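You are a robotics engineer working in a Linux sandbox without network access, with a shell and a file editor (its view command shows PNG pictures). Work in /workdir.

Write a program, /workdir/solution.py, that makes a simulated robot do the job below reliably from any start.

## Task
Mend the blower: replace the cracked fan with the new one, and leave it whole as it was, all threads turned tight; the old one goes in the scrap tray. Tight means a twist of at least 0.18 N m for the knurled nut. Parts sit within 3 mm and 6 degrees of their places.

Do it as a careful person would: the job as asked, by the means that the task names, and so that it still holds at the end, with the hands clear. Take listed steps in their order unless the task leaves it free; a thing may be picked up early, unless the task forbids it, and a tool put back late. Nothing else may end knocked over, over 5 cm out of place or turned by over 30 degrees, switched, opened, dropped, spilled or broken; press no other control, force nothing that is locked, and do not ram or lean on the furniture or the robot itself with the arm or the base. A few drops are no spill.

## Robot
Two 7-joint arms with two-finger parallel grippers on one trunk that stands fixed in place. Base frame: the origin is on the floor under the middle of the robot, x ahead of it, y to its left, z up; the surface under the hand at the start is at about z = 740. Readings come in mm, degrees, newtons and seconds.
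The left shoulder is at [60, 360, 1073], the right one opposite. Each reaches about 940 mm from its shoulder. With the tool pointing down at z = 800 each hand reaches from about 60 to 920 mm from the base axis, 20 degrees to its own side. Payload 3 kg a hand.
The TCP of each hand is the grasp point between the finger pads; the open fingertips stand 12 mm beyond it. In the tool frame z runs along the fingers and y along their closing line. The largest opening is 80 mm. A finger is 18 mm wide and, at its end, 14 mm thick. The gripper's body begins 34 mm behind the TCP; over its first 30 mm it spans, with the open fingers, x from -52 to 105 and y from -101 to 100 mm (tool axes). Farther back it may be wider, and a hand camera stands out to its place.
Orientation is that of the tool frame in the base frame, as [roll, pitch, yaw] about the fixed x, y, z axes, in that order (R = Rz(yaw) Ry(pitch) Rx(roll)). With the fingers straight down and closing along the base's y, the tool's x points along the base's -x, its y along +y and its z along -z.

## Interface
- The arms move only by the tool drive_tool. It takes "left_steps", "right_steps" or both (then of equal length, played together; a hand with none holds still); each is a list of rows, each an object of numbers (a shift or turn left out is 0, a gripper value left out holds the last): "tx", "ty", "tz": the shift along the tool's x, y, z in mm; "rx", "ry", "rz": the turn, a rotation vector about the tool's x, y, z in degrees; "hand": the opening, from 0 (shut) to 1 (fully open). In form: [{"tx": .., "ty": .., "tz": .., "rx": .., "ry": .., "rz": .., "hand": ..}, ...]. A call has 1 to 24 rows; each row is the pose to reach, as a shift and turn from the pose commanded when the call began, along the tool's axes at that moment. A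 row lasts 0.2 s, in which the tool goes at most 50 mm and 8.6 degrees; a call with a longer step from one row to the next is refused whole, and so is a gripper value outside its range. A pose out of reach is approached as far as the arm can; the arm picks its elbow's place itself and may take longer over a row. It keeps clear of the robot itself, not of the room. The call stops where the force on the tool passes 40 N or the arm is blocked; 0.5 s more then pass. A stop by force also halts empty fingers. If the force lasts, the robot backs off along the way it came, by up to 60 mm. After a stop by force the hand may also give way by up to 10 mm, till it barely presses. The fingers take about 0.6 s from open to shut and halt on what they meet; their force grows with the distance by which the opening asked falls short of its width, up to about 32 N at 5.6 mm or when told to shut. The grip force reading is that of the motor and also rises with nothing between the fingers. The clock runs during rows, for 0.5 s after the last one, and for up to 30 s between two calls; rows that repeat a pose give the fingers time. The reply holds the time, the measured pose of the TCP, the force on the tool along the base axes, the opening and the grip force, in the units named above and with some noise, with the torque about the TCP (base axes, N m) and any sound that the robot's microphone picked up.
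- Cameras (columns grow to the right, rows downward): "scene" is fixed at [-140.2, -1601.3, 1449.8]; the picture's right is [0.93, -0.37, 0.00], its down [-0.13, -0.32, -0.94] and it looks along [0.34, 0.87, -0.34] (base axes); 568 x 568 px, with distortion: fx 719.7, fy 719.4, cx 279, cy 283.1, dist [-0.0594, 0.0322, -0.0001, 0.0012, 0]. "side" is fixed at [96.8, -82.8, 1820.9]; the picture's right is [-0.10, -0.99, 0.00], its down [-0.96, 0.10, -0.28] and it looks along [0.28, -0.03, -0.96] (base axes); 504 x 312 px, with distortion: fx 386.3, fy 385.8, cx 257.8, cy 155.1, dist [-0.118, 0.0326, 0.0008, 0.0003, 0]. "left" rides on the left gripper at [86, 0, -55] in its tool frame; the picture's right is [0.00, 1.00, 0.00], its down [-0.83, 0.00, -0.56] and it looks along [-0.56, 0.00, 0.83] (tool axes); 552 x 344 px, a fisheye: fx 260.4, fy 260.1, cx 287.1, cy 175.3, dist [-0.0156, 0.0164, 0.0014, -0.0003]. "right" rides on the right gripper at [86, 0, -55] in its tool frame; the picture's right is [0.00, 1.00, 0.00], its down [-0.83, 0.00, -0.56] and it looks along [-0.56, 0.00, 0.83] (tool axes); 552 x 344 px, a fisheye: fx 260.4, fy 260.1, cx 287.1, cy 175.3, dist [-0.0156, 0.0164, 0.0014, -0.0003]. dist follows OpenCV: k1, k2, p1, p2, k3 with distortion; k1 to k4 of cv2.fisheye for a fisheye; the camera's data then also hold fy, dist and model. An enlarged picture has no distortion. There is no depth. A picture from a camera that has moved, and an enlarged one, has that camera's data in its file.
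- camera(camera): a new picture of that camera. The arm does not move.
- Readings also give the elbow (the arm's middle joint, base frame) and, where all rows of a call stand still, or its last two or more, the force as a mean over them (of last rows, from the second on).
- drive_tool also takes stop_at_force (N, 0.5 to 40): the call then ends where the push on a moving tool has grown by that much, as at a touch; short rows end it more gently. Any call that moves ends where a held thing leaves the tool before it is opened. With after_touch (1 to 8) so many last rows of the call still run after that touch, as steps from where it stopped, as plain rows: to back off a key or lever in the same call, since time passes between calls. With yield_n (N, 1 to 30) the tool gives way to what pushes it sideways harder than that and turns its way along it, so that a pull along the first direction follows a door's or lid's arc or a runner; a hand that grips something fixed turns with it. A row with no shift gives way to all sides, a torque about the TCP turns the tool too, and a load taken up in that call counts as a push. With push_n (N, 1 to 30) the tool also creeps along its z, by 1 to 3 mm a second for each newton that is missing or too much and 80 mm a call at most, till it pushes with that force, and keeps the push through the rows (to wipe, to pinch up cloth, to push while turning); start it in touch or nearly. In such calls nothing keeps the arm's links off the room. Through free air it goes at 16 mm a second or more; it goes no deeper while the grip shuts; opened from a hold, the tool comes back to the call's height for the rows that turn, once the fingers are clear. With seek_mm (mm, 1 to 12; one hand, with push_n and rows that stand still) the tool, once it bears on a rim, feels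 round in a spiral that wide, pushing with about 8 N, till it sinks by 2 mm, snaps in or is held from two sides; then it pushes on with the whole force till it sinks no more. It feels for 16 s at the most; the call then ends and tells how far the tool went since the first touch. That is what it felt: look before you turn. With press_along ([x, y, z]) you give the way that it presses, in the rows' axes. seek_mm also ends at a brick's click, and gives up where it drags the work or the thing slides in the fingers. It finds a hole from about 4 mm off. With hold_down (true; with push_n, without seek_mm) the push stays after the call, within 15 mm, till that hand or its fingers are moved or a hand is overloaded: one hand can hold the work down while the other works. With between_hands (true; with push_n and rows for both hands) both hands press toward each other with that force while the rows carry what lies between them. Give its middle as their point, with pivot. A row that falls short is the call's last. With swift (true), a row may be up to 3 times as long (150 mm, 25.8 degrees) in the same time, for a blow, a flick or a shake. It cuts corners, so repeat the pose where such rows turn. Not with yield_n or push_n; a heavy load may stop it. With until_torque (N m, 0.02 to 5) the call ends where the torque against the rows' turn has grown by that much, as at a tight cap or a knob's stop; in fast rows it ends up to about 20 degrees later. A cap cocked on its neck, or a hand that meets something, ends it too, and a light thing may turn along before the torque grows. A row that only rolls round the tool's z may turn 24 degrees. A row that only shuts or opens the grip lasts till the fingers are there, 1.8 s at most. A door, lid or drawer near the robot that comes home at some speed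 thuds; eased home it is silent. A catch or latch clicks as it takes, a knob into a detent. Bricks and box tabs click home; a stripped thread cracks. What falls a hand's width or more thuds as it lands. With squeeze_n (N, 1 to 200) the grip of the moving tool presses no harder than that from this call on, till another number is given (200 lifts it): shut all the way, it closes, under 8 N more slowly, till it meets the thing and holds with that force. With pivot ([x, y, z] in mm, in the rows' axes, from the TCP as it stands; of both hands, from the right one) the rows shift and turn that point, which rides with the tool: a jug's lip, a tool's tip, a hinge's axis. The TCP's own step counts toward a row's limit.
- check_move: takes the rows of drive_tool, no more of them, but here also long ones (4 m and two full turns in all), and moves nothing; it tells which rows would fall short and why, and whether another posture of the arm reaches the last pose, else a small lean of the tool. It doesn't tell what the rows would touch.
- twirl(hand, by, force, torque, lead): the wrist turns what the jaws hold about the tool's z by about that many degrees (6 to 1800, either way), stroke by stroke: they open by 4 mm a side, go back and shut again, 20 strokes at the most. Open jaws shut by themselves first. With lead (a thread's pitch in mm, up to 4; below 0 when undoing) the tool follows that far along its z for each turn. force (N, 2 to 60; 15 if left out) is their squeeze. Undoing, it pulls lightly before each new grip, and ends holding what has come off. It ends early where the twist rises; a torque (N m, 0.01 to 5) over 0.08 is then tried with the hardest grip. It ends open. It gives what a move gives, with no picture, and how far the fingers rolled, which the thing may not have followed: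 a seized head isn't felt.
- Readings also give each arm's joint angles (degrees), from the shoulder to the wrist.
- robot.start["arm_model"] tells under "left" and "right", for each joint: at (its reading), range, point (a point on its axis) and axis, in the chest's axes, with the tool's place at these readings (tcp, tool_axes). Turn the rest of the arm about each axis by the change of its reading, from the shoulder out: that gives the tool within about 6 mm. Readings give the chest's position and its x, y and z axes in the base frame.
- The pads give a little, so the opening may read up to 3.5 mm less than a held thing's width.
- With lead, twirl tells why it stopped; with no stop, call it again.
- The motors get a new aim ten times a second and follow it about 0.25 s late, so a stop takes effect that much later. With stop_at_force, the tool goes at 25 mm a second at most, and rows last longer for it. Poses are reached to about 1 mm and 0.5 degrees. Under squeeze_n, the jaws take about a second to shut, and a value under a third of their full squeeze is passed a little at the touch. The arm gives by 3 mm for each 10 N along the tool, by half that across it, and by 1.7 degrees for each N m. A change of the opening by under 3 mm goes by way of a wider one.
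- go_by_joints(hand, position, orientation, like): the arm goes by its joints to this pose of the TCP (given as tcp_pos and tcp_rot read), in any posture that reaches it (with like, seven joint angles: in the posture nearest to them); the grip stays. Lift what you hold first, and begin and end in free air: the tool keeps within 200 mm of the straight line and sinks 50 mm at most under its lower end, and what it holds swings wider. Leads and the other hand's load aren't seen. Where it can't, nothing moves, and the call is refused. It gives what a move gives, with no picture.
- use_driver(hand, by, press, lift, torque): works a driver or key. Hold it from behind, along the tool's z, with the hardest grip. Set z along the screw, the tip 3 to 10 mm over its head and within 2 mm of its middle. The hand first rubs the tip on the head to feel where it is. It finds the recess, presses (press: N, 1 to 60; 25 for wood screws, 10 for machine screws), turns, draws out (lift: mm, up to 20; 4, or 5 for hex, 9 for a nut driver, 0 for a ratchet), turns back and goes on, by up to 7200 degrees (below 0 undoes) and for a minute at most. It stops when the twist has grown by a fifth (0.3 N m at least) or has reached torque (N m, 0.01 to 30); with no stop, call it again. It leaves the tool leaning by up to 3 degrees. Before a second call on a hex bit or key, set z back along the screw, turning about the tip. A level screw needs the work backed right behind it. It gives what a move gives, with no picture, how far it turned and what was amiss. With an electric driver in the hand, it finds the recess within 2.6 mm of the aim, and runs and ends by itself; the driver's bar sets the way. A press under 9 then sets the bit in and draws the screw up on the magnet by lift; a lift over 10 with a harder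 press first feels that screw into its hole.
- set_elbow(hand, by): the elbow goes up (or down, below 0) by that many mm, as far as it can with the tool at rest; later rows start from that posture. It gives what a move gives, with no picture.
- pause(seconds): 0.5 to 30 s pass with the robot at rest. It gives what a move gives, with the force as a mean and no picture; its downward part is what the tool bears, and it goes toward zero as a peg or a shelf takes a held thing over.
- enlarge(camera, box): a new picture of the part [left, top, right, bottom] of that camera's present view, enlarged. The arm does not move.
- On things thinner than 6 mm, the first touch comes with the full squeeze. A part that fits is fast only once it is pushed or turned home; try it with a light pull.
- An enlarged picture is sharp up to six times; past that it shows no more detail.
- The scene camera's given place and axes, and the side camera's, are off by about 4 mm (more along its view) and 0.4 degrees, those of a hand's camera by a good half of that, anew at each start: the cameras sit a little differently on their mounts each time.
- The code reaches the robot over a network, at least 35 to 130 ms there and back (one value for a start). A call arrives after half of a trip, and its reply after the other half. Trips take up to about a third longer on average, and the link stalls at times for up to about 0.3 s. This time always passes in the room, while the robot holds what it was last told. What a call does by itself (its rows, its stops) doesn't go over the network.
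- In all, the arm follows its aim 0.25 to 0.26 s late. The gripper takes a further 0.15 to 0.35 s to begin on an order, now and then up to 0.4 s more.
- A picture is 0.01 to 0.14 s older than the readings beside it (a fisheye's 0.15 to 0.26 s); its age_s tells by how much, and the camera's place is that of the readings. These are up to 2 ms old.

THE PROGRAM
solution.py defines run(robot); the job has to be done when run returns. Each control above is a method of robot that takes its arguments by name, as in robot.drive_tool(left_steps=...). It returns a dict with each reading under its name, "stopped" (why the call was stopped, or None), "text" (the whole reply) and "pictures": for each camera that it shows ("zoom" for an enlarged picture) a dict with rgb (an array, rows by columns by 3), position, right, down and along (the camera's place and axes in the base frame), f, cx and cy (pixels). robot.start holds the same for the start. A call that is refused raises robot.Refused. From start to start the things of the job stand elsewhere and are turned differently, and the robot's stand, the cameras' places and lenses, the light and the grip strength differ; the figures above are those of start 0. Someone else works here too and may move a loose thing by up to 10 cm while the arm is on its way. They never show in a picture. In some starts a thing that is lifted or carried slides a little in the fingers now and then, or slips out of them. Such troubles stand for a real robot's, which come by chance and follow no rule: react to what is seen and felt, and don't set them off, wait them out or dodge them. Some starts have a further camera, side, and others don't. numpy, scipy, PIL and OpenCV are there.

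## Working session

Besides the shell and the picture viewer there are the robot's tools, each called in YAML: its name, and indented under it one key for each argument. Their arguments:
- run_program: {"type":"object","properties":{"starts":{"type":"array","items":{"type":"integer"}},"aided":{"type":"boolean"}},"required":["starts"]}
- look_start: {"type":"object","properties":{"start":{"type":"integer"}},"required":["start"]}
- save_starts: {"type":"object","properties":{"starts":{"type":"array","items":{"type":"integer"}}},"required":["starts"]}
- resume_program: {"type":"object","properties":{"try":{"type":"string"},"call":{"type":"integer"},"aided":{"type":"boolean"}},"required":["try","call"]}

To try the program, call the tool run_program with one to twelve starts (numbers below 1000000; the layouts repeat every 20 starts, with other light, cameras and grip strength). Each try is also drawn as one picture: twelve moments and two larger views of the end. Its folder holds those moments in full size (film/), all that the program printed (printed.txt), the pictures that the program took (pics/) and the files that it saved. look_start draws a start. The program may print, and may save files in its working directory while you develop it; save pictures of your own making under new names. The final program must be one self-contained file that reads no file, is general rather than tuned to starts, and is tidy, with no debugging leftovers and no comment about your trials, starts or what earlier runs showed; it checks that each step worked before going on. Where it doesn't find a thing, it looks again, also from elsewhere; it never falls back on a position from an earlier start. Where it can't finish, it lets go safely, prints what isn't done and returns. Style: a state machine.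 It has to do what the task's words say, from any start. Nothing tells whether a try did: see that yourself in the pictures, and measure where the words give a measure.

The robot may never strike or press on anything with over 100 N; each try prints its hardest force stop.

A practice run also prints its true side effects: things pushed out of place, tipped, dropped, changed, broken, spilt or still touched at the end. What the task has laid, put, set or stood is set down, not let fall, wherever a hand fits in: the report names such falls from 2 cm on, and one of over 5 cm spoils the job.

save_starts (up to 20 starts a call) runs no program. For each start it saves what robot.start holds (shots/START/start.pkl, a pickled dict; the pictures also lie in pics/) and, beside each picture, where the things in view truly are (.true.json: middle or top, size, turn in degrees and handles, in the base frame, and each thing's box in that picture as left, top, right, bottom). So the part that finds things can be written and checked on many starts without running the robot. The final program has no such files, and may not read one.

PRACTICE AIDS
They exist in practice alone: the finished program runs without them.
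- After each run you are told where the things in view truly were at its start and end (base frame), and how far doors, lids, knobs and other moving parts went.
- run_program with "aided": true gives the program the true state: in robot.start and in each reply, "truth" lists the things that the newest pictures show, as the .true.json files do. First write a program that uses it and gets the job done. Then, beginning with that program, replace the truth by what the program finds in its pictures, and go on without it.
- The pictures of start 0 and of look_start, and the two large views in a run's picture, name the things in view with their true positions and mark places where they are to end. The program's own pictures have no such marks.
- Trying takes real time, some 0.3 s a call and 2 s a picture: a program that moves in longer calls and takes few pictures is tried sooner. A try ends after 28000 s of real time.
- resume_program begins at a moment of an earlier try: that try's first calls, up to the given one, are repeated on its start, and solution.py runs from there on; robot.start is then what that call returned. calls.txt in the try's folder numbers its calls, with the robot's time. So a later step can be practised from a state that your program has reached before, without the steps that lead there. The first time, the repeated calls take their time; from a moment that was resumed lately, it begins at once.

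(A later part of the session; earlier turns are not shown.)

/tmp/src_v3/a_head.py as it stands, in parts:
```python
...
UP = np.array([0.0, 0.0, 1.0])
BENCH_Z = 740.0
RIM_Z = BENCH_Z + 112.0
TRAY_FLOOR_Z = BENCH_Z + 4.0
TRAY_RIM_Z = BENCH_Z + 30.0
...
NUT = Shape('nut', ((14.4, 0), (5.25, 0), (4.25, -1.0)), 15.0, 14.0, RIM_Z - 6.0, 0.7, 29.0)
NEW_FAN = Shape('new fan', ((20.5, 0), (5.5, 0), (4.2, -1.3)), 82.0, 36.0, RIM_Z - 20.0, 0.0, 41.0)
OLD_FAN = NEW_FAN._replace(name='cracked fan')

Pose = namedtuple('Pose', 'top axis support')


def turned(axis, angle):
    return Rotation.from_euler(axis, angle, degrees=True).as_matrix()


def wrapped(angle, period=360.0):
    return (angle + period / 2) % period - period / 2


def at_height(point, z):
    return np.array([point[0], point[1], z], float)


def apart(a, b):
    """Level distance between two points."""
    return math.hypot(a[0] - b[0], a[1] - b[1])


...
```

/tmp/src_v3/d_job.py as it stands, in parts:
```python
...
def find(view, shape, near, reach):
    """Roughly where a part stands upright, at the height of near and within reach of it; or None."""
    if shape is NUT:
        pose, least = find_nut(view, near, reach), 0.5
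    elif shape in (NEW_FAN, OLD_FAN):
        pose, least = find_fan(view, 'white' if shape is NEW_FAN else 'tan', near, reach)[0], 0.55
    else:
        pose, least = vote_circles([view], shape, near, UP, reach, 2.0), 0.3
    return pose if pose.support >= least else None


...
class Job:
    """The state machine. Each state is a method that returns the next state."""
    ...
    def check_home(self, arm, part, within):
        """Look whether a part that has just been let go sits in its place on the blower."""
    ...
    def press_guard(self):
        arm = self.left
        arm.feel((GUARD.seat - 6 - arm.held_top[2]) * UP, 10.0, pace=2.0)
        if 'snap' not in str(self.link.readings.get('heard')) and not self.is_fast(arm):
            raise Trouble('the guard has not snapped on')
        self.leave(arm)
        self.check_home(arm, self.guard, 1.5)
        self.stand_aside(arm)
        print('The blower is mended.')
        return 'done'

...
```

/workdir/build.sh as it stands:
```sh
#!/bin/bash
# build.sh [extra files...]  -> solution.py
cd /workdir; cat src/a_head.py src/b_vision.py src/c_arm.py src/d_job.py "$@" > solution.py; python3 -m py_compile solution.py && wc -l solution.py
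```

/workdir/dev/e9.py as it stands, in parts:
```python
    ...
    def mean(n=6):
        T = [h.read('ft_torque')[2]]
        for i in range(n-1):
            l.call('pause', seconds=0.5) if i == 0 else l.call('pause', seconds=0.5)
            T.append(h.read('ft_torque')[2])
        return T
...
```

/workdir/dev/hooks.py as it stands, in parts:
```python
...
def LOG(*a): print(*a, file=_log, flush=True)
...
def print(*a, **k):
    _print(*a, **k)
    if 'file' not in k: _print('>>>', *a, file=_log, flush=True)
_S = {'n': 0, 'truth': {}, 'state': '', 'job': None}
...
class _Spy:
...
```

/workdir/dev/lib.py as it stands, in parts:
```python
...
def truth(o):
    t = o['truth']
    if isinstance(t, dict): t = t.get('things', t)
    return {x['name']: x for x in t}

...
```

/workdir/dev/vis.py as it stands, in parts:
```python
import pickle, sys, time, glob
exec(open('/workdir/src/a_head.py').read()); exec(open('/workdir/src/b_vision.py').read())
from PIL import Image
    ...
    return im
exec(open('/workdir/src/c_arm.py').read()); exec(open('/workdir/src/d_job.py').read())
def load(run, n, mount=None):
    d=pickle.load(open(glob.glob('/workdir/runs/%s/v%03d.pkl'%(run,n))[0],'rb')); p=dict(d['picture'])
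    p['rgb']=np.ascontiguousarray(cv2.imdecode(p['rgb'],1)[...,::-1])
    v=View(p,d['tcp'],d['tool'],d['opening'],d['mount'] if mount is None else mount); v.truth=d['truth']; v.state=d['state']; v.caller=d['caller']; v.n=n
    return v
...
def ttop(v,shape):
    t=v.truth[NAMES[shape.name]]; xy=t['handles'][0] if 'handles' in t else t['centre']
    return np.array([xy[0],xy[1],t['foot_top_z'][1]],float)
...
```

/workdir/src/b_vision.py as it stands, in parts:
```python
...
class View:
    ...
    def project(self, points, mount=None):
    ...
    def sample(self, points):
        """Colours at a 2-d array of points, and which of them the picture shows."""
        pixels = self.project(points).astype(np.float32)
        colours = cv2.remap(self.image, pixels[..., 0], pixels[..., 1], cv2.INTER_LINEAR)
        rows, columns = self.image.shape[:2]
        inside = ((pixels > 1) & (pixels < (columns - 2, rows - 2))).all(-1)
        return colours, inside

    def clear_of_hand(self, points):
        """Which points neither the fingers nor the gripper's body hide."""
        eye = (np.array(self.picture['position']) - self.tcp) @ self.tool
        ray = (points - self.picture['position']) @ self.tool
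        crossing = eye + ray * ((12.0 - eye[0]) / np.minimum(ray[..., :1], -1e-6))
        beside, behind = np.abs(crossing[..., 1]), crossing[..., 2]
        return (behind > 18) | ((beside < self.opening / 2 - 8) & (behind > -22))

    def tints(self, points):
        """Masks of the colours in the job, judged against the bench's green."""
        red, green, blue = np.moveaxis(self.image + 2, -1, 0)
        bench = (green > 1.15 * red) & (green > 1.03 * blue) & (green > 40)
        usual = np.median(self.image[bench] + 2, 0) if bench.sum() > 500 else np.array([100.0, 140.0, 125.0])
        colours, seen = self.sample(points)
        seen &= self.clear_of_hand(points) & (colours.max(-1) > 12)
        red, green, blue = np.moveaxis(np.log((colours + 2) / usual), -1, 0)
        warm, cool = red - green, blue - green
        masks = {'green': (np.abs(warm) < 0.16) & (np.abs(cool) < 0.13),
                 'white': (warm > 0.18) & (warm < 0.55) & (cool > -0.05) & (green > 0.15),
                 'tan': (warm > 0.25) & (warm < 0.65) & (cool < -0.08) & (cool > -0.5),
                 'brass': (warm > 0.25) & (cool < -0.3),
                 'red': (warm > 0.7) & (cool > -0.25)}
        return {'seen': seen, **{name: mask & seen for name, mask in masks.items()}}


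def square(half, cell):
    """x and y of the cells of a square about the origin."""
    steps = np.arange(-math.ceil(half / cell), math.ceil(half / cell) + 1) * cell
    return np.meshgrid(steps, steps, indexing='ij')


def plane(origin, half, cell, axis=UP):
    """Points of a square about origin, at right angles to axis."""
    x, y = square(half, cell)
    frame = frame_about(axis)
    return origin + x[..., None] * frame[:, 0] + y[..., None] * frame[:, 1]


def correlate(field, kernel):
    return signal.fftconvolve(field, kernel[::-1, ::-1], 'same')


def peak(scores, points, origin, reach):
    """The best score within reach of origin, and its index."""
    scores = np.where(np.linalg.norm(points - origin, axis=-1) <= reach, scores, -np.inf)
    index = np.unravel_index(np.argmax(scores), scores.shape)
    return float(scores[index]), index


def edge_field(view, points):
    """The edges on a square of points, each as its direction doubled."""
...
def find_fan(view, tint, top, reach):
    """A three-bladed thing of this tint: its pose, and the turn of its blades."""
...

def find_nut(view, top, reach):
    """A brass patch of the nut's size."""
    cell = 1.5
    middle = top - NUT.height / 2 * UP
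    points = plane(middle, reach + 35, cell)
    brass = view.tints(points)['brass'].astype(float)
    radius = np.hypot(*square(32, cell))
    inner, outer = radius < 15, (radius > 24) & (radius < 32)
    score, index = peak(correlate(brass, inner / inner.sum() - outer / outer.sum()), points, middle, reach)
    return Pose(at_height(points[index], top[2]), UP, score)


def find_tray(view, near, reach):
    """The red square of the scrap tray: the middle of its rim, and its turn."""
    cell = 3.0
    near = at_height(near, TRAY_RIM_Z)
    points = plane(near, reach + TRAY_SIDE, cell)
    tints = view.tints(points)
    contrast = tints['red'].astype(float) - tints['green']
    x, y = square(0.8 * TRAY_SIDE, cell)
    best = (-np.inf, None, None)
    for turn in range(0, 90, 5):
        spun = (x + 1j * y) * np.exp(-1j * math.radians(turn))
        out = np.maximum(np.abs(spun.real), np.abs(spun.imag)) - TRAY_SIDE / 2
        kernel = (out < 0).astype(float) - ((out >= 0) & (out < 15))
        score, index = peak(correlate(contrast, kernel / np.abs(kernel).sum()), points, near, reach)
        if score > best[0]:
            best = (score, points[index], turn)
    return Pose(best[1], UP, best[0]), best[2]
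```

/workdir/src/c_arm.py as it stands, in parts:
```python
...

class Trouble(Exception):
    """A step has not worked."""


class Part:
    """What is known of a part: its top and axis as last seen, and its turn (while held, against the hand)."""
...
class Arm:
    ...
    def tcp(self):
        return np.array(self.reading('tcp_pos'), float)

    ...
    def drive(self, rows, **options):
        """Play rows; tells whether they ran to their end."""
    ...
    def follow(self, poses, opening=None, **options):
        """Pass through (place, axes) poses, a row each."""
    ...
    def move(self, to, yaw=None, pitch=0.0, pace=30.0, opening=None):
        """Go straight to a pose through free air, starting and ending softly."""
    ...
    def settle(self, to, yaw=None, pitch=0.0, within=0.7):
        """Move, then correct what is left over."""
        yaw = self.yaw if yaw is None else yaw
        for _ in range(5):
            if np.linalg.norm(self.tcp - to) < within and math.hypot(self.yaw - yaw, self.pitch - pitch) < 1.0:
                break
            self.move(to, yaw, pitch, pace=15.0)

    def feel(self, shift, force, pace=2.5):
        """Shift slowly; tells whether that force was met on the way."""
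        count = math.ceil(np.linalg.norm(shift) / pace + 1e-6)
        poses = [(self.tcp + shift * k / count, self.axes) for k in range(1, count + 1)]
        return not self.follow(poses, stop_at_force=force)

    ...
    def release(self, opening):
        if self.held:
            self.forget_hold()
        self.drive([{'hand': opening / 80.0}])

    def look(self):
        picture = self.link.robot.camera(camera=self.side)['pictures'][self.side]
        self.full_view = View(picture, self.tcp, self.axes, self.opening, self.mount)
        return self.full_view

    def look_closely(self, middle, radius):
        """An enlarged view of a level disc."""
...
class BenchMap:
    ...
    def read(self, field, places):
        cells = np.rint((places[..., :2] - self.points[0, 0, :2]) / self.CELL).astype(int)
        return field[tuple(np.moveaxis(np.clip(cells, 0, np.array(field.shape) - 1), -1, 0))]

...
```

```bash
cd /workdir; python3 - <<'E'
p='src/b_vision.py'; s=open(p).read()
old=s[s.index("    def tints(self, points):"):s.index("        red, green, blue = np.moveaxis(np.log((colours + 2) / usual), -1, 0)")]
new='''    def shades(self, points):
        """The logarithms of the colours at points, and which of them are in plain view."""
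        colours, inside = self.sample(points)
        return np.log(colours + 2), inside & self.clear_of_hand(points) & (colours.max(-1) > 12)

    def bench_shade(self):
        """Whatever the camera's colour cast, the bench is the least red of the bright things that lie before it."""
        shades, seen = self.shades(plane(np.array([520.0, np.clip(self.tcp[1], -400, 400), BENCH_Z]), 300.0, 8.0))
        shades = shades[seen & (shades.max(-1) > math.log(42))]
        if len(shades) < 100:
            raise Trouble('the bench is not in view')
        warm = shades[:, 0] - shades[:, 1]
        return np.median(shades[warm < np.percentile(warm, 15) + 0.08], 0)

    def tints(self, points):
        """Masks of the colours in the job, judged against the bench's green."""
        shades, seen = self.shades(points)
'''
s=s.replace(old,new).replace("np.moveaxis(np.log((colours + 2) / usual), -1, 0)","np.moveaxis(shades - self.bench_shade(), -1, 0)")
open(p,'w').write(s)
p='src/c_arm.py'; s=open(p).read()
s=s.replace('''class Trouble(Exception):
    """A step has not worked."""


''','')
open(p,'w').write(s)
p='src/a_head.py'; s=open(p).read()
s=s.replace('''Pose = namedtuple('Pose', 'top axis support')

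''','''Pose = namedtuple('Pose', 'top axis support')


class Trouble(Exception):
    """A step has not worked."""

''')
open(p,'w').write(s)
p='src/d_job.py'; s=open(p).read()
s=s.replace("self.check_home(arm, self.guard, 1.5)","self.check_home(arm, self.guard, 2.5)")
open(p,'w').write(s)
E
cat > dev/t5.py <<'E'
import sys; sys.path.insert(0,'dev')
from vis import *
run='025_start146'
for n in (1,2,23,31,24,32):
    v=load(run,n)
    print(n,find_tray(v,np.array([442.,-441,0]),130.), find_fan(v,'tan',np.array([645.,-660,776]),100)[0], find_nut(v,np.array([485.,-660,754]),100))
E
python3 dev/t5.py
cat > dev/allcol.py <<'E'
import sys; sys.path.insert(0,'dev')
from vis import *
from multiprocessing import Pool
def one(run):
    R=[]
    for p in sorted(glob.glob(f'runs/{run}/v*.pkl')):
        d=pickle.load(open(p,'rb'))
        if d['picture'].get('model')!='fisheye': continue
        v=load(run,int(p[-7:-4]))
        if 'scrap tray' not in v.truth: continue
        tray=np.array(v.truth['scrap tray']['centre'],float)
        if v.caller=='survey' and v.n==2:
            q=find_tray(v,np.array([550.,0,0]),700)[0]; R.append(('tray0',run,v.n,q.support,apart(q.top,tray)))
        if v.caller=='survey' and v.n==1 and 'fan' in v.truth:
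            q=find_fan(v,'white',np.array([550.,0,776]),600)[0]; R.append(('fan0',run,v.n,q.support,apart(q.top,ttop(v,NEW_FAN))))
        if v.caller=='scrap_old_fan':
            q=find_tray(v,v.tcp,130)[0]; R.append(('tray1',run,v.n,q.support,apart(q.top,tray)))
        if v.caller=='undo_nut':
            t=ttop(v,OLD_FAN); q,a=find_fan(v,'tan',t,10); R.append(('old',run,v.n,q.support,wrapped(a-v.truth['cracked fan']['yaw'],120)))
        if v.caller=='pick_new_fan':
            t=ttop(v,NEW_FAN); q,a=find_fan(v,'white',t,10); R.append(('new',run,v.n,q.support,wrapped(a-v.truth['fan']['yaw'],120)))
    return R
if __name__=='__main__':
    R=sum(Pool(6).map(one,[f.split('/')[1] for f in sorted(glob.glob(sys.argv[1]+'/v001.pkl'))]),[])
    for k in ('tray0','fan0','tray1','old','new'):
        r=[x for x in R if x[0]==k]; a=np.array([x[3:] for x in r]); print(k,len(a),np.percentile(a,(0,3,10,50,90,97,100),axis=0).T.tolist().__repr__()[:0],np.percentile(a,(0,3,10,50,90,97,100),axis=0).T, [x[1:3] for x in sorted(r,key=lambda x:x[3])[:3]])
E
nproc; timeout 500 python3 dev/allcol.py 'runs/0[12]*'
```

```text
1 (Pose(top=array([ 442., -441.,  770.]), axis=array([0., 0., 1.]), support=0.8020158387329013), 15) Pose(top=array([ 582.5, -710. ,  776. ]), axis=array([0., 0., 1.]), support=0.15000000000000013) Pose(top=array([ 386. , -673.5,  754. ]), axis=array([0., 0., 1.]), support=0.0)
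2 (Pose(top=array([ 439., -417.,  770.]), axis=array([0., 0., 1.]), support=0.9341972642188625), 15) Pose(top=array([ 640., -660.,  776.]), axis=array([0., 0., 1.]), support=0.1500000000000002) Pose(top=array([ 386. , -673.5,  754. ]), axis=array([0., 0., 1.]), support=0.0)
23 (Pose(top=array([ 436., -420.,  770.]), axis=array([0., 0., 1.]), support=0.4840892728581714), 15) Pose(top=array([ 552.5, -622.5,  776. ]), axis=array([0., 0., 1.]), support=0.3237341695317676) Pose(top=array([ 489.5, -672. ,  754. ]), axis=array([0., 0., 1.]), support=0.9803278688524588)
31 (Pose(top=array([ 436., -420.,  770.]), axis=array([0., 0., 1.]), support=0.4688264938804895), 15) Pose(top=array([ 552.5, -622.5,  776. ]), axis=array([0., 0., 1.]), support=0.301764312127817) Pose(top=array([ 489.5, -672. ,  754. ]), axis=array([0., 0., 1.]), support=0.9836065573770489)
24 (Pose(top=array([ 442., -432.,  770.]), axis=array([0., 0., 1.]), support=0.3271418286537077), 15) Pose(top=array([ 650. , -662.5,  776. ]), axis=array([0., 0., 1.]), support=0.9686611832550878) Pose(top=array([ 386. , -673.5,  754. ]), axis=array([0., 0., 1.]), support=0.0)
32 (Pose(top=array([ 442., -432.,  770.]), axis=array([0., 0., 1.]), support=0.3221022318214542), 15) Pose(top=array([ 647.5, -662.5,  776. ]), axis=array([0., 0., 1.]), support=0.9735504576755354) Pose(top=array([ 386. , -673.5,  754. ]), axis=array([0., 0., 1.]), support=0.0)
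2
tray0 87  [[0.9  0.91 0.91 0.93 0.94 0.94 0.95]
 [1.   1.   1.   4.   6.18 6.68 7.81]] [('014_start47', 2), ('022_start107', 2), ('016_start47', 2)]
fan0 87  [[0.95 0.95 0.97 1.01 1.02 1.02 1.03]
 [0.71 1.   1.35 3.16 7.16 7.89 9.82]] [('022_start108', 1), ('025_start148', 1), ('017_start88', 1)]
tray1 59  [[0.36 0.39 0.4  0.44 0.49 0.51 0.51]
 [0.36 0.41 0.79 1.94 3.58 4.66 5.9 ]] [('022_start103', 31), ('022_start110', 31), ('023_start120', 17)]
old 80  [[ 0.8   0.81  0.83  0.86  0.87  0.87  0.87]
 [ 8.1   8.43  9.09 11.98 14.16 14.69 15.3 ]] [('014_start45', 14), ('017_start85', 16), ('016_start45', 14)]
new 70  [[ 0.5   0.81  0.82  0.86  0.89  0.91  0.92]
 [ 9.43  9.65  9.84 10.8  11.9  11.97 12.62]] [('015_start54', 21), ('017_start87', 33), ('014_start47', 21)]
```

```bash
cd /workdir; cat > dev/e12.py <<'E'
def run(robot):
    j = Job(_Spy(robot)); a = j.right
    def T(n): return _S['truth'].get(n)
    def st():
        LOG('      ', {n[-7:]: (t['centre'], t['yaw'], t['tilt']) for n, t in _S['truth'].items() if n in ('fan housing', 'knurled nut', 'cracked fan')})
    a.move(at_height(a.tcp, 985), opening=80.0); a.look(); st()
    h = np.array(T('fan housing')['centre'], float); n = np.array(T('knurled nut')['centre'], float); yaw = T('fan housing')['yaw']
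    b = math.degrees(math.atan2(*(n - h)[1::-1])); b += wrapped(yaw - b, 90)
    out = turned('z', b) @ np.array([1., 0, 0])
    for o in ((0, 0), (0, -150), (-120, -80), (100, -100)):
        a.move(at_height(h + np.array([-86 + o[0], o[1], 0]), 985), 0.0, 0.0); a.look(); a.look_closely(at_height(h, 780), 150)
    grip = at_height(h - 89.7 * out, RIM_Z - 10)
    y = wrapped(b + 90, 180)
    a.move(grip + 40 * UP, y, opening=30.0); a.feel(-40 * UP, 6.0, pace=4.0); a.settle(grip, y); a.drive([{'hand': 0.0}]); st()
    pivot = at_height(h + 100 * out, BENCH_Z); hinge = np.cross(UP, out); p0, ax0 = a.tcp, a.axes
    def pose(t):
        R = Rotation.from_rotvec(hinge * t, degrees=True).as_matrix(); return pivot + R @ (p0 - pivot), R @ ax0
    last = 0
    for t in (4, 10, 15, 20, 25, 30, 35, 40):
        a.follow([pose(u) for u in np.linspace(last, t, 5)[1:]] + [pose(t)] * 3); last = t; a.look(); st()
        if apart(T('knurled nut')['centre'], h) > 112 and T('knurled nut')['centre'][2] < 750: break
    a.follow([pose(u) for u in np.linspace(last, 1.5, 20)[1:]]); a.look(); st()
    p, ax = pose(1.5)
    a.follow([(p - s * out, ax) for s in np.linspace(0, 40, 12)[1:]]); a.look(); st()
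    a.follow([(p0 - 40 * out, ax0)] * 3); a.look(); st()
    a.release(30); a.move(a.tcp + 100 * UP); a.look(); st()
E
./build.sh dev/hooks.py dev/e12.py
```

```text
1278 solution.py
```

resume_program:
  try: "023_start121"
  call: 101
  aided: true

```text
start 121: the program ran to its end; ended at 219 s after 43 calls; force stops 0; side effects: none; picture: runs/026_start121/film.png
truly, at the start (base frame, mm): fan housing middle [445.0, 58.0, 796.0], turned -61.0 degrees; fan middle [509.0, 408.0, 758.0], turned 29.0 degrees; knurled nut middle [445.0, 58.0, 839.0], turned -61.0 degrees; fan guard middle [445.0, 58.0, 858.0], turned -61.0 degrees; cracked fan middle [442.0, 54.0, 814.0], turned -61.0 degrees; scrap top [466.0, -334.0, 744.0], turned -119.0 degrees; leaflet middle [797.0, -60.0, 873.0], turned -96.0 degrees; scrap tray middle [466.0, -334.0, 755.0], turned -119.0 degrees
truly, at the end (base frame, mm): fan housing middle [478.0, 80.0, 796.0], turned -58.0 degrees; fan middle [509.0, 408.0, 758.0], turned 29.0 degrees; knurled nut middle [297.0, -95.0, 754.0], turned 23.0 degrees; fan guard middle [732.0, 340.0, 754.0], turned -57.0 degrees; cracked fan middle [474.0, 76.0, 814.0], turned -65.0 degrees; scrap top [466.0, -334.0, 744.0], turned -119.0 degrees; leaflet middle [797.0, -60.0, 873.0], turned -96.0 degrees
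```

```bash
cd /workdir; cut -c1-210 runs/026_start121/log.txt; cat dev/mont.py
```

```text
   173.7 r drive n5  [369.7, -85.0, 984.6] [179.9, 0.1, -179.9] F [-0.7, 0.0, 0.1] T 0.0 w 79.9 0.0 
       {'housing': ([444.0, 59.0, 796.0], -59.0, 0), 'led nut': ([416.0, -12.0, 760.0], -142.0, 90), 'ked fan': ([440.0, 55.0, 814.0], -66.0, 0)}
   175.6 r drive n6  [355.9, 57.7, 984.4] [-180.0, -0.3, 179.9] F [-0.1, 0.6, -0.6] T 0.02 w 79.9 0.1 
   177.6 r drive n6  [361.0, -90.5, 984.6] [-179.7, 0.0, -180.0] F [0.1, 0.0, 0.4] T 0.01 w 79.9 0.1 
   179.7 r drive n6  [234.2, -22.5, 987.0] [179.8, 0.1, -179.9] F [0.2, -0.2, -0.2] T 0.01 w 79.9 0.1 
   182.5 r drive n9  [461.1, -39.6, 983.2] [179.8, 0.1, -179.9] F [-0.4, 0.0, 0.5] T 0.01 w 79.9 0.1 
   185.7 r drive n12  [521.4, 104.0, 881.1] [-179.6, 0.3, 121.0] F [-0.6, 0.2, -0.1] T -0.03 w 30.0 0.0 
   188.5 r drive n11 {'stop_at_force': 6.0} [521.2, 104.8, 842.8] [-179.6, 0.3, 121.1] F [-0.3, -0.5, 0.9] T 0.06 w 30.0 0.2 
   189.3 r drive n1  [520.9, 105.2, 842.3] [179.9, -0.2, 121.0] F [-0.2, -0.1, -0.7] T 0.01 w 30.0 0.0 
   190.5 r drive n1  [520.8, 105.2, 842.2] [-180.0, -0.2, 120.7] F [-0.1, 0.4, 0.5] T -0.18 w 4.7 37.5 
       {'housing': ([444.0, 59.0, 796.0], -59.0, 0), 'led nut': ([417.0, -12.0, 760.0], -142.0, 90), 'ked fan': ([440.0, 55.0, 814.0], -66.0, 0)}
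   192.5 r drive n7  [514.8, 99.9, 852.5] [176.6, -0.3, 120.5] F [-4.0, -1.0, -7.3] T -0.27 w 4.8 36.5 
       {'housing': ([440.0, 56.0, 802.0], -59.0, 3), 'led nut': ([414.0, -14.0, 762.0], -142.0, 90), 'ked fan': ([436.0, 51.0, 819.0], -66.0, 3)}
   194.6 r drive n7  [503.4, 94.8, 873.8] [169.8, -0.3, 121.0] F [-0.7, -0.9, -6.2] T 0.04 w 5.0 37.1 
       {'housing': ([435.0, 54.0, 813.0], -58.0, 10), 'led nut': ([414.0, -14.0, 767.0], -142.0, 91), 'ked fan': ([429.0, 48.0, 830.0], -65.0, 10)}
   196.7 r drive n7  [492.5, 89.0, 887.9] [164.9, -0.2, 121.1] F [3.3, -0.2, -4.2] T 0.16 w 5.0 37.3 
       {'housing': ([429.0, 51.0, 820.0], -58.0, 15), 'led nut': ([412.0, -15.0, 770.0], -142.0, 92), 'ked fan': ([422.0, 44.0, 836.0], -65.0, 15)}
   198.8 r drive n7  [479.6, 80.2, 900.8] [160.0, -0.2, 120.6] F [2.1, -1.1, -3.0] T 0.24 w 5.0 37.0 
       {'housing': ([421.0, 45.0, 827.0], -58.0, 20), 'led nut': ([298.0, -95.0, 755.0], 23.0, 90), 'ked fan': ([412.0, 38.0, 842.0], -65.0, 20)}
   200.9 r drive n7  [468.8, 74.0, 912.4] [155.1, -0.4, 120.7] F [-0.4, -1.0, -7.0] T 0.15 w 5.0 37.0 
       {'housing': ([416.0, 43.0, 833.0], -59.0, 25), 'led nut': ([297.0, -95.0, 754.0], 23.0, 90), 'ked fan': ([406.0, 35.0, 847.0], -65.0, 25)}
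   203.1 r drive n7  [456.0, 66.3, 923.3] [149.9, -0.3, 120.8] F [1.0, 0.8, -3.5] T -0.21 w 5.0 37.0 
       {'housing': ([409.0, 39.0, 838.0], -58.0, 30), 'led nut': ([297.0, -95.0, 754.0], 23.0, 90), 'ked fan': ([398.0, 30.0, 851.0], -65.0, 30)}
   205.2 r drive n7  [440.8, 58.1, 932.5] [145.0, -0.3, 121.1] F [0.5, 0.7, -4.0] T 0.02 w 4.7 37.0 
       {'housing': ([400.0, 34.0, 843.0], -58.0, 35), 'led nut': ([297.0, -95.0, 754.0], 23.0, 90), 'ked fan': ([389.0, 25.0, 855.0], -64.0, 35)}
   207.3 r drive n7  [427.2, 47.5, 940.1] [139.9, -0.3, 120.6] F [2.6, -1.8, -0.1] T 0.05 w 5.0 37.1 
       {'housing': ([393.0, 28.0, 847.0], -59.0, 40), 'led nut': ([297.0, -95.0, 754.0], 23.0, 90), 'ked fan': ([381.0, 18.0, 857.0], -64.0, 40)}
   211.8 r drive n19  [516.9, 105.1, 849.5] [177.9, -0.2, 121.0] F [1.5, 0.9, -6.5] T 0.02 w 4.5 37.3 
       {'housing': ([442.0, 60.0, 800.0], -58.0, 2), 'led nut': ([297.0, -95.0, 754.0], 23.0, 90), 'ked fan': ([438.0, 55.0, 817.0], -65.0, 2)}
   214.7 r drive n11  [552.4, 122.7, 846.2] [179.0, -0.2, 120.5] F [-1.3, -1.1, -7.7] T -0.11 w 4.5 36.7 
       {'housing': ([476.0, 77.0, 798.0], -59.0, 1), 'led nut': ([297.0, -95.0, 754.0], 23.0, 90), 'ked fan': ([472.0, 73.0, 816.0], -66.0, 1)}
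   216.0 r drive n3  [554.4, 126.5, 842.6] [180.0, -0.1, 120.9] F [-0.4, -0.5, -4.3] T 0.05 w 4.5 36.3 
       {'housing': ([478.0, 80.0, 796.0], -58.0, 0), 'led nut': ([297.0, -95.0, 754.0], 23.0, 90), 'ked fan': ([474.0, 76.0, 814.0], -65.0, 0)}
   217.3 r drive n1  [554.5, 126.7, 841.9] [179.5, -0.2, 120.9] F [-0.2, -0.1, -0.4] T 0.01 w 29.9 0.0 
   218.9 r drive n5  [554.9, 126.1, 943.2] [-180.0, -0.1, 120.9] F [-0.1, 0.6, 0.2] T 0.06 w 29.9 0.1 
       {'housing': ([478.0, 80.0, 796.0], -58.0, 0), 'led nut': ([297.0, -95.0, 754.0], 23.0, 90), 'ked fan': ([474.0, 76.0, 814.0], -65.0, 0)}
import sys
from PIL import Image, ImageDraw
out, cols = sys.argv[1], int(sys.argv[2])
ims = [Image.open(f).convert('RGB') for f in sys.argv[3:]]
w = max(i.width for i in ims); h = max(i.height for i in ims)
W = Image.new('RGB', (w*cols, h*((len(ims)+cols-1)//cols)))
d = ImageDraw.Draw(W)
for k, (i, f) in enumerate(zip(ims, sys.argv[3:])):
    W.paste(i, ((k%cols)*w, (k//cols)*h)); d.text(((k%cols)*w+3, (k//cols)*h+3), f[-40:], fill=(255,255,0))
W.save(out)
```

View /workdir/runs/026_start121/film.png

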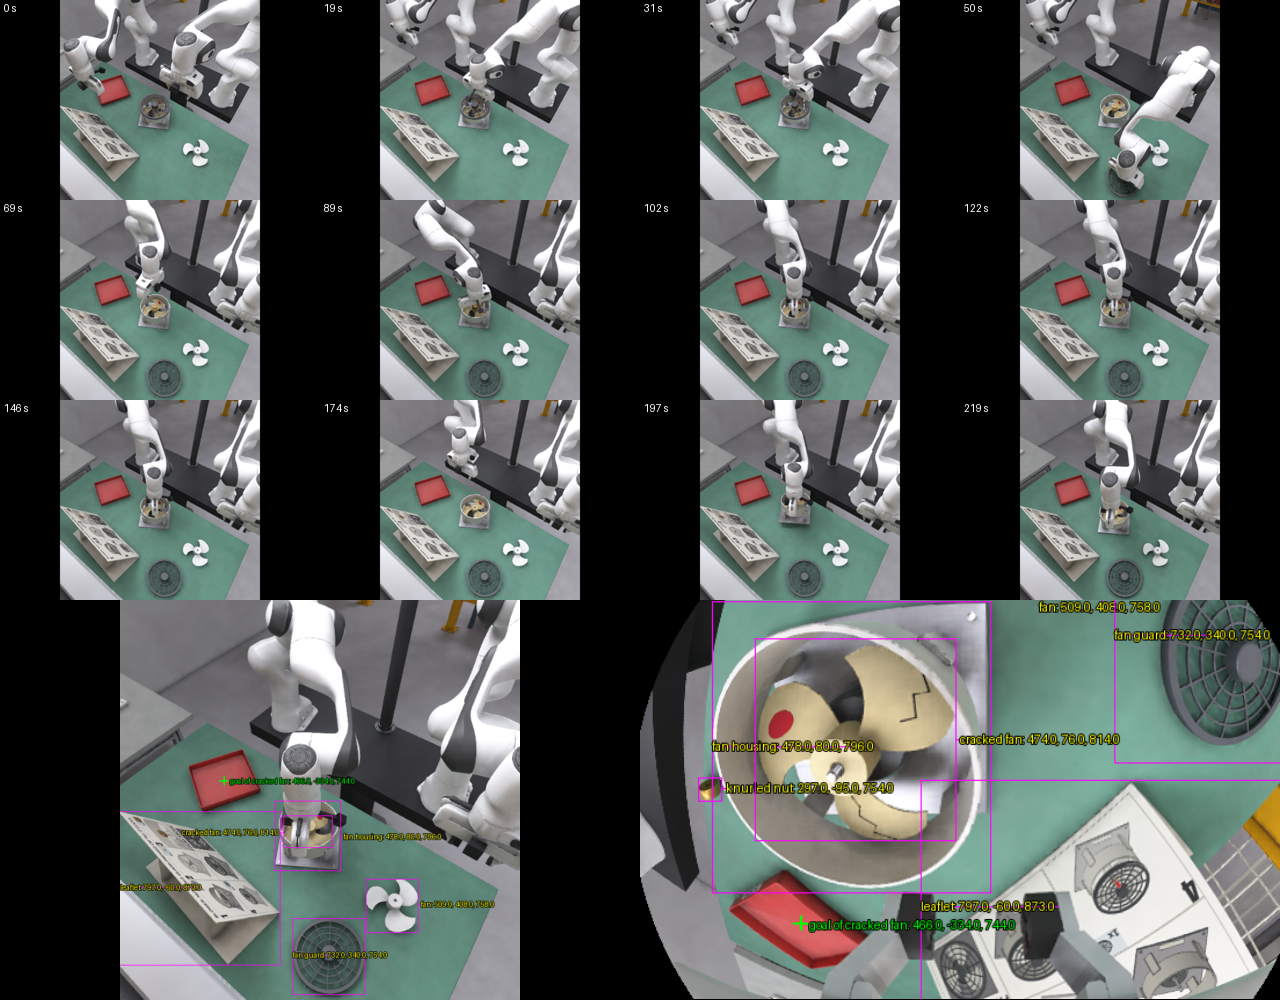

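```bash
cd /workdir; cat > dev/t7.py <<'E'
import sys; sys.path.insert(0,'dev')
from vis import *
run=sys.argv[1]; ims=[]
for n in map(int,sys.argv[2:]):
    v=load(run,n); im=v.picture['rgb'].copy(); t=v.truth.get('knurled nut')
    if t:
        u,w=v.project(np.array(t['centre'],float)); 
        if abs(u)<2000 and abs(w)<2000: cv2.circle(im,(int(u),int(w)),int(25*v.picture['f']/260),(255,0,255),1)
    s=min(420/im.shape[1],330/im.shape[0]); im=cv2.resize(im,None,fx=s,fy=s,interpolation=cv2.INTER_AREA)
    c=np.zeros((330,420,3),np.uint8); c[:im.shape[0],:im.shape[1]]=im; cv2.putText(c,str(n),(4,16),0,0.6,(255,255,0),2); ims.append(c)
while len(ims)%3: ims.append(0*ims[0])
cv2.imwrite('pics/t7.png',np.vstack([np.hstack(ims[i:i+3]) for i in range(0,len(ims),3)])[...,::-1])
E
python3 dev/t7.py 026_start121 1 2 3 5 7 9
```

```text
(no output)
```

View /workdir/pics/t7.png

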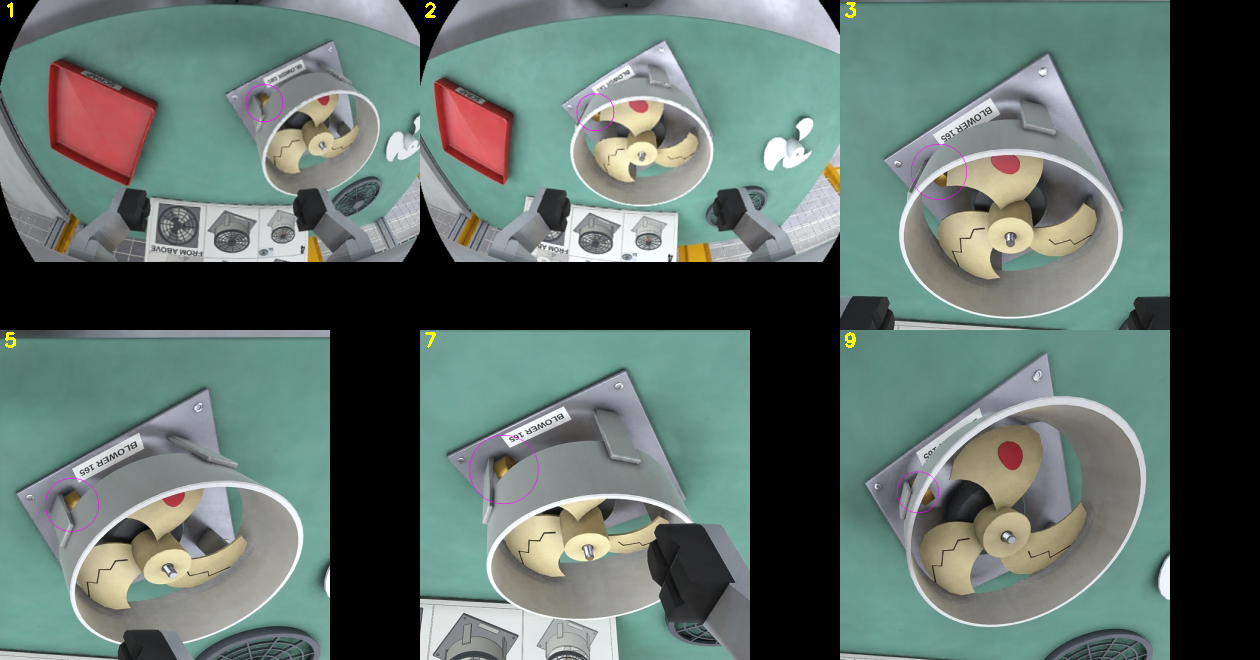

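```bash
cd /workdir; python3 - <<'E'
p='src/b_vision.py'; s=open(p).read()
old=s[s.index("def find_nut("):s.index("def find_tray(")]
new='''def find_nut(views, top, reach):
    """A brass patch of the nut's size: its pose, and the level direction in which it is narrowest."""
    cell = 1.5
    middle = top - NUT.height / 2 * UP
    points = plane(middle, reach + 35, cell)
    brass = np.mean([view.tints(points)['brass'] for view in views], 0)
    x, y = square(32, cell)
    radius = np.hypot(x, y)
    inner, outer = radius < 15, (radius > 24) & (radius < 32)
    score, index = peak(correlate(brass, inner / inner.sum() - outer / outer.sum()), points, middle, reach)
    stretch = correlate(brass, (radius < 24) * (x + 1j * y) ** 2)[index]
    return Pose(at_height(points[index], top[2]), UP, score), heading(np.angle(-stretch, deg=True) / 2)


def find_base(view, middle):
    """The four directions in which the edges of the blower's square base face."""
    cell = 1.5
    edges = edge_field(view, plane(at_height(middle, BASE_Z), 0.7 * BASE_SIDE, cell))
    x, y = square(0.7 * BASE_SIDE, cell)

    def votes(turn):
        spun = (x + 1j * y) * np.exp(-1j * math.radians(turn))
        across, along = np.abs(spun.real) - BASE_SIDE / 2, np.abs(spun.imag) - BASE_SIDE / 2
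        sides = ((np.abs(across) < 2) & (along < 0)).astype(float) - ((np.abs(along) < 2) & (across < 0))
        return (sides * edges * np.exp(-2j * math.radians(turn))).sum().real

    first = max(range(90), key=votes)
    return [heading(first + 90 * k) for k in range(4)]


'''
s=s.replace(old,new); open(p,'w').write(s)
p='src/a_head.py'; s=open(p).read()
s=s.replace("RIM_Z = BENCH_Z + 112.0\n","BASE_Z = BENCH_Z + 6.0\nBASE_SIDE = 200.0\nRIM_Z = BENCH_Z + 112.0\n")
s=s.replace('''def wrapped(''','''def heading(angle):
    """The level direction at this angle from the base's x."""
    return turned('z', angle)[:, 0]


def wrapped(''')
open(p,'w').write(s)
p='src/d_job.py'; s=open(p).read()
s=s.replace("find_nut(view, near, reach), 0.5","find_nut([view], near, reach)[0], 0.5"); open(p,'w').write(s)
E
cat > dev/base1.py <<'E'
import sys; sys.path.insert(0,'dev')
from vis import *
R=[]
for p in sorted(glob.glob('runs/0[12]*/v*.pkl')):
    d=pickle.load(open(p,'rb'))
    if d['picture'].get('model')!='fisheye' or 'fan housing' not in d['truth'] or d['truth']['fan housing']['tilt']: continue
    h=np.array(d['truth']['fan housing']['centre'],float)
    if not(970<d['tcp'][2]<1000 and apart(d['tcp'],h)<70): continue
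    v=load(p.split('/')[1],int(p[-7:-4])); o=find_base(v,h)[0]
    R.append((wrapped(math.degrees(math.atan2(o[1],o[0]))-d['truth']['fan housing']['yaw'],90),p))
a=np.array([r[0] for r in R]); print(len(a),np.percentile(np.abs(a),(50,80,90,95,100)), [r for r in R if abs(r[0])>4][:10])
vs=[load('026_start121',n) for n in (1,2,4,6,8)]
for sub in ([0,1,2,3,4],[0,1,4],[1,4],[1]):
  print(sub,[(np.round(q.top).tolist(),round(q.support,2)) for q in sorted([find_nut([vs[i] for i in sub],np.array([400.,-20,z]),150)[0] for z in range(757,850,10)],key=lambda q:-q.support)[:3]])
E
timeout 550 python3 dev/base1.py
```

```text
102 [ 0.  1.  1.  2. 18.] [(-5.0, 'runs/017_start81/v008.pkl'), (-6.0, 'runs/017_start82/v027.pkl'), (-18.0, 'runs/022_start105/v051.pkl'), (-12.0, 'runs/022_start105/v060.pkl')]
[0, 1, 2, 3, 4] [([421.0, -10.0, 757.0], 0.24), ([415.0, -10.0, 767.0], 0.23), ([409.0, -11.0, 777.0], 0.19)]
[0, 1, 4] [([422.0, -10.0, 757.0], 0.17), ([415.0, -10.0, 767.0], 0.17), ([412.0, -11.0, 777.0], 0.16)]
[1, 4] [([426.0, -8.0, 757.0], 0.17), ([418.0, -10.0, 767.0], 0.16), ([415.0, -8.0, 777.0], 0.15)]
[1] [([430.0, -16.0, 757.0], 0.18), ([420.0, -16.0, 767.0], 0.16), ([414.0, -5.0, 777.0], 0.15)]
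```

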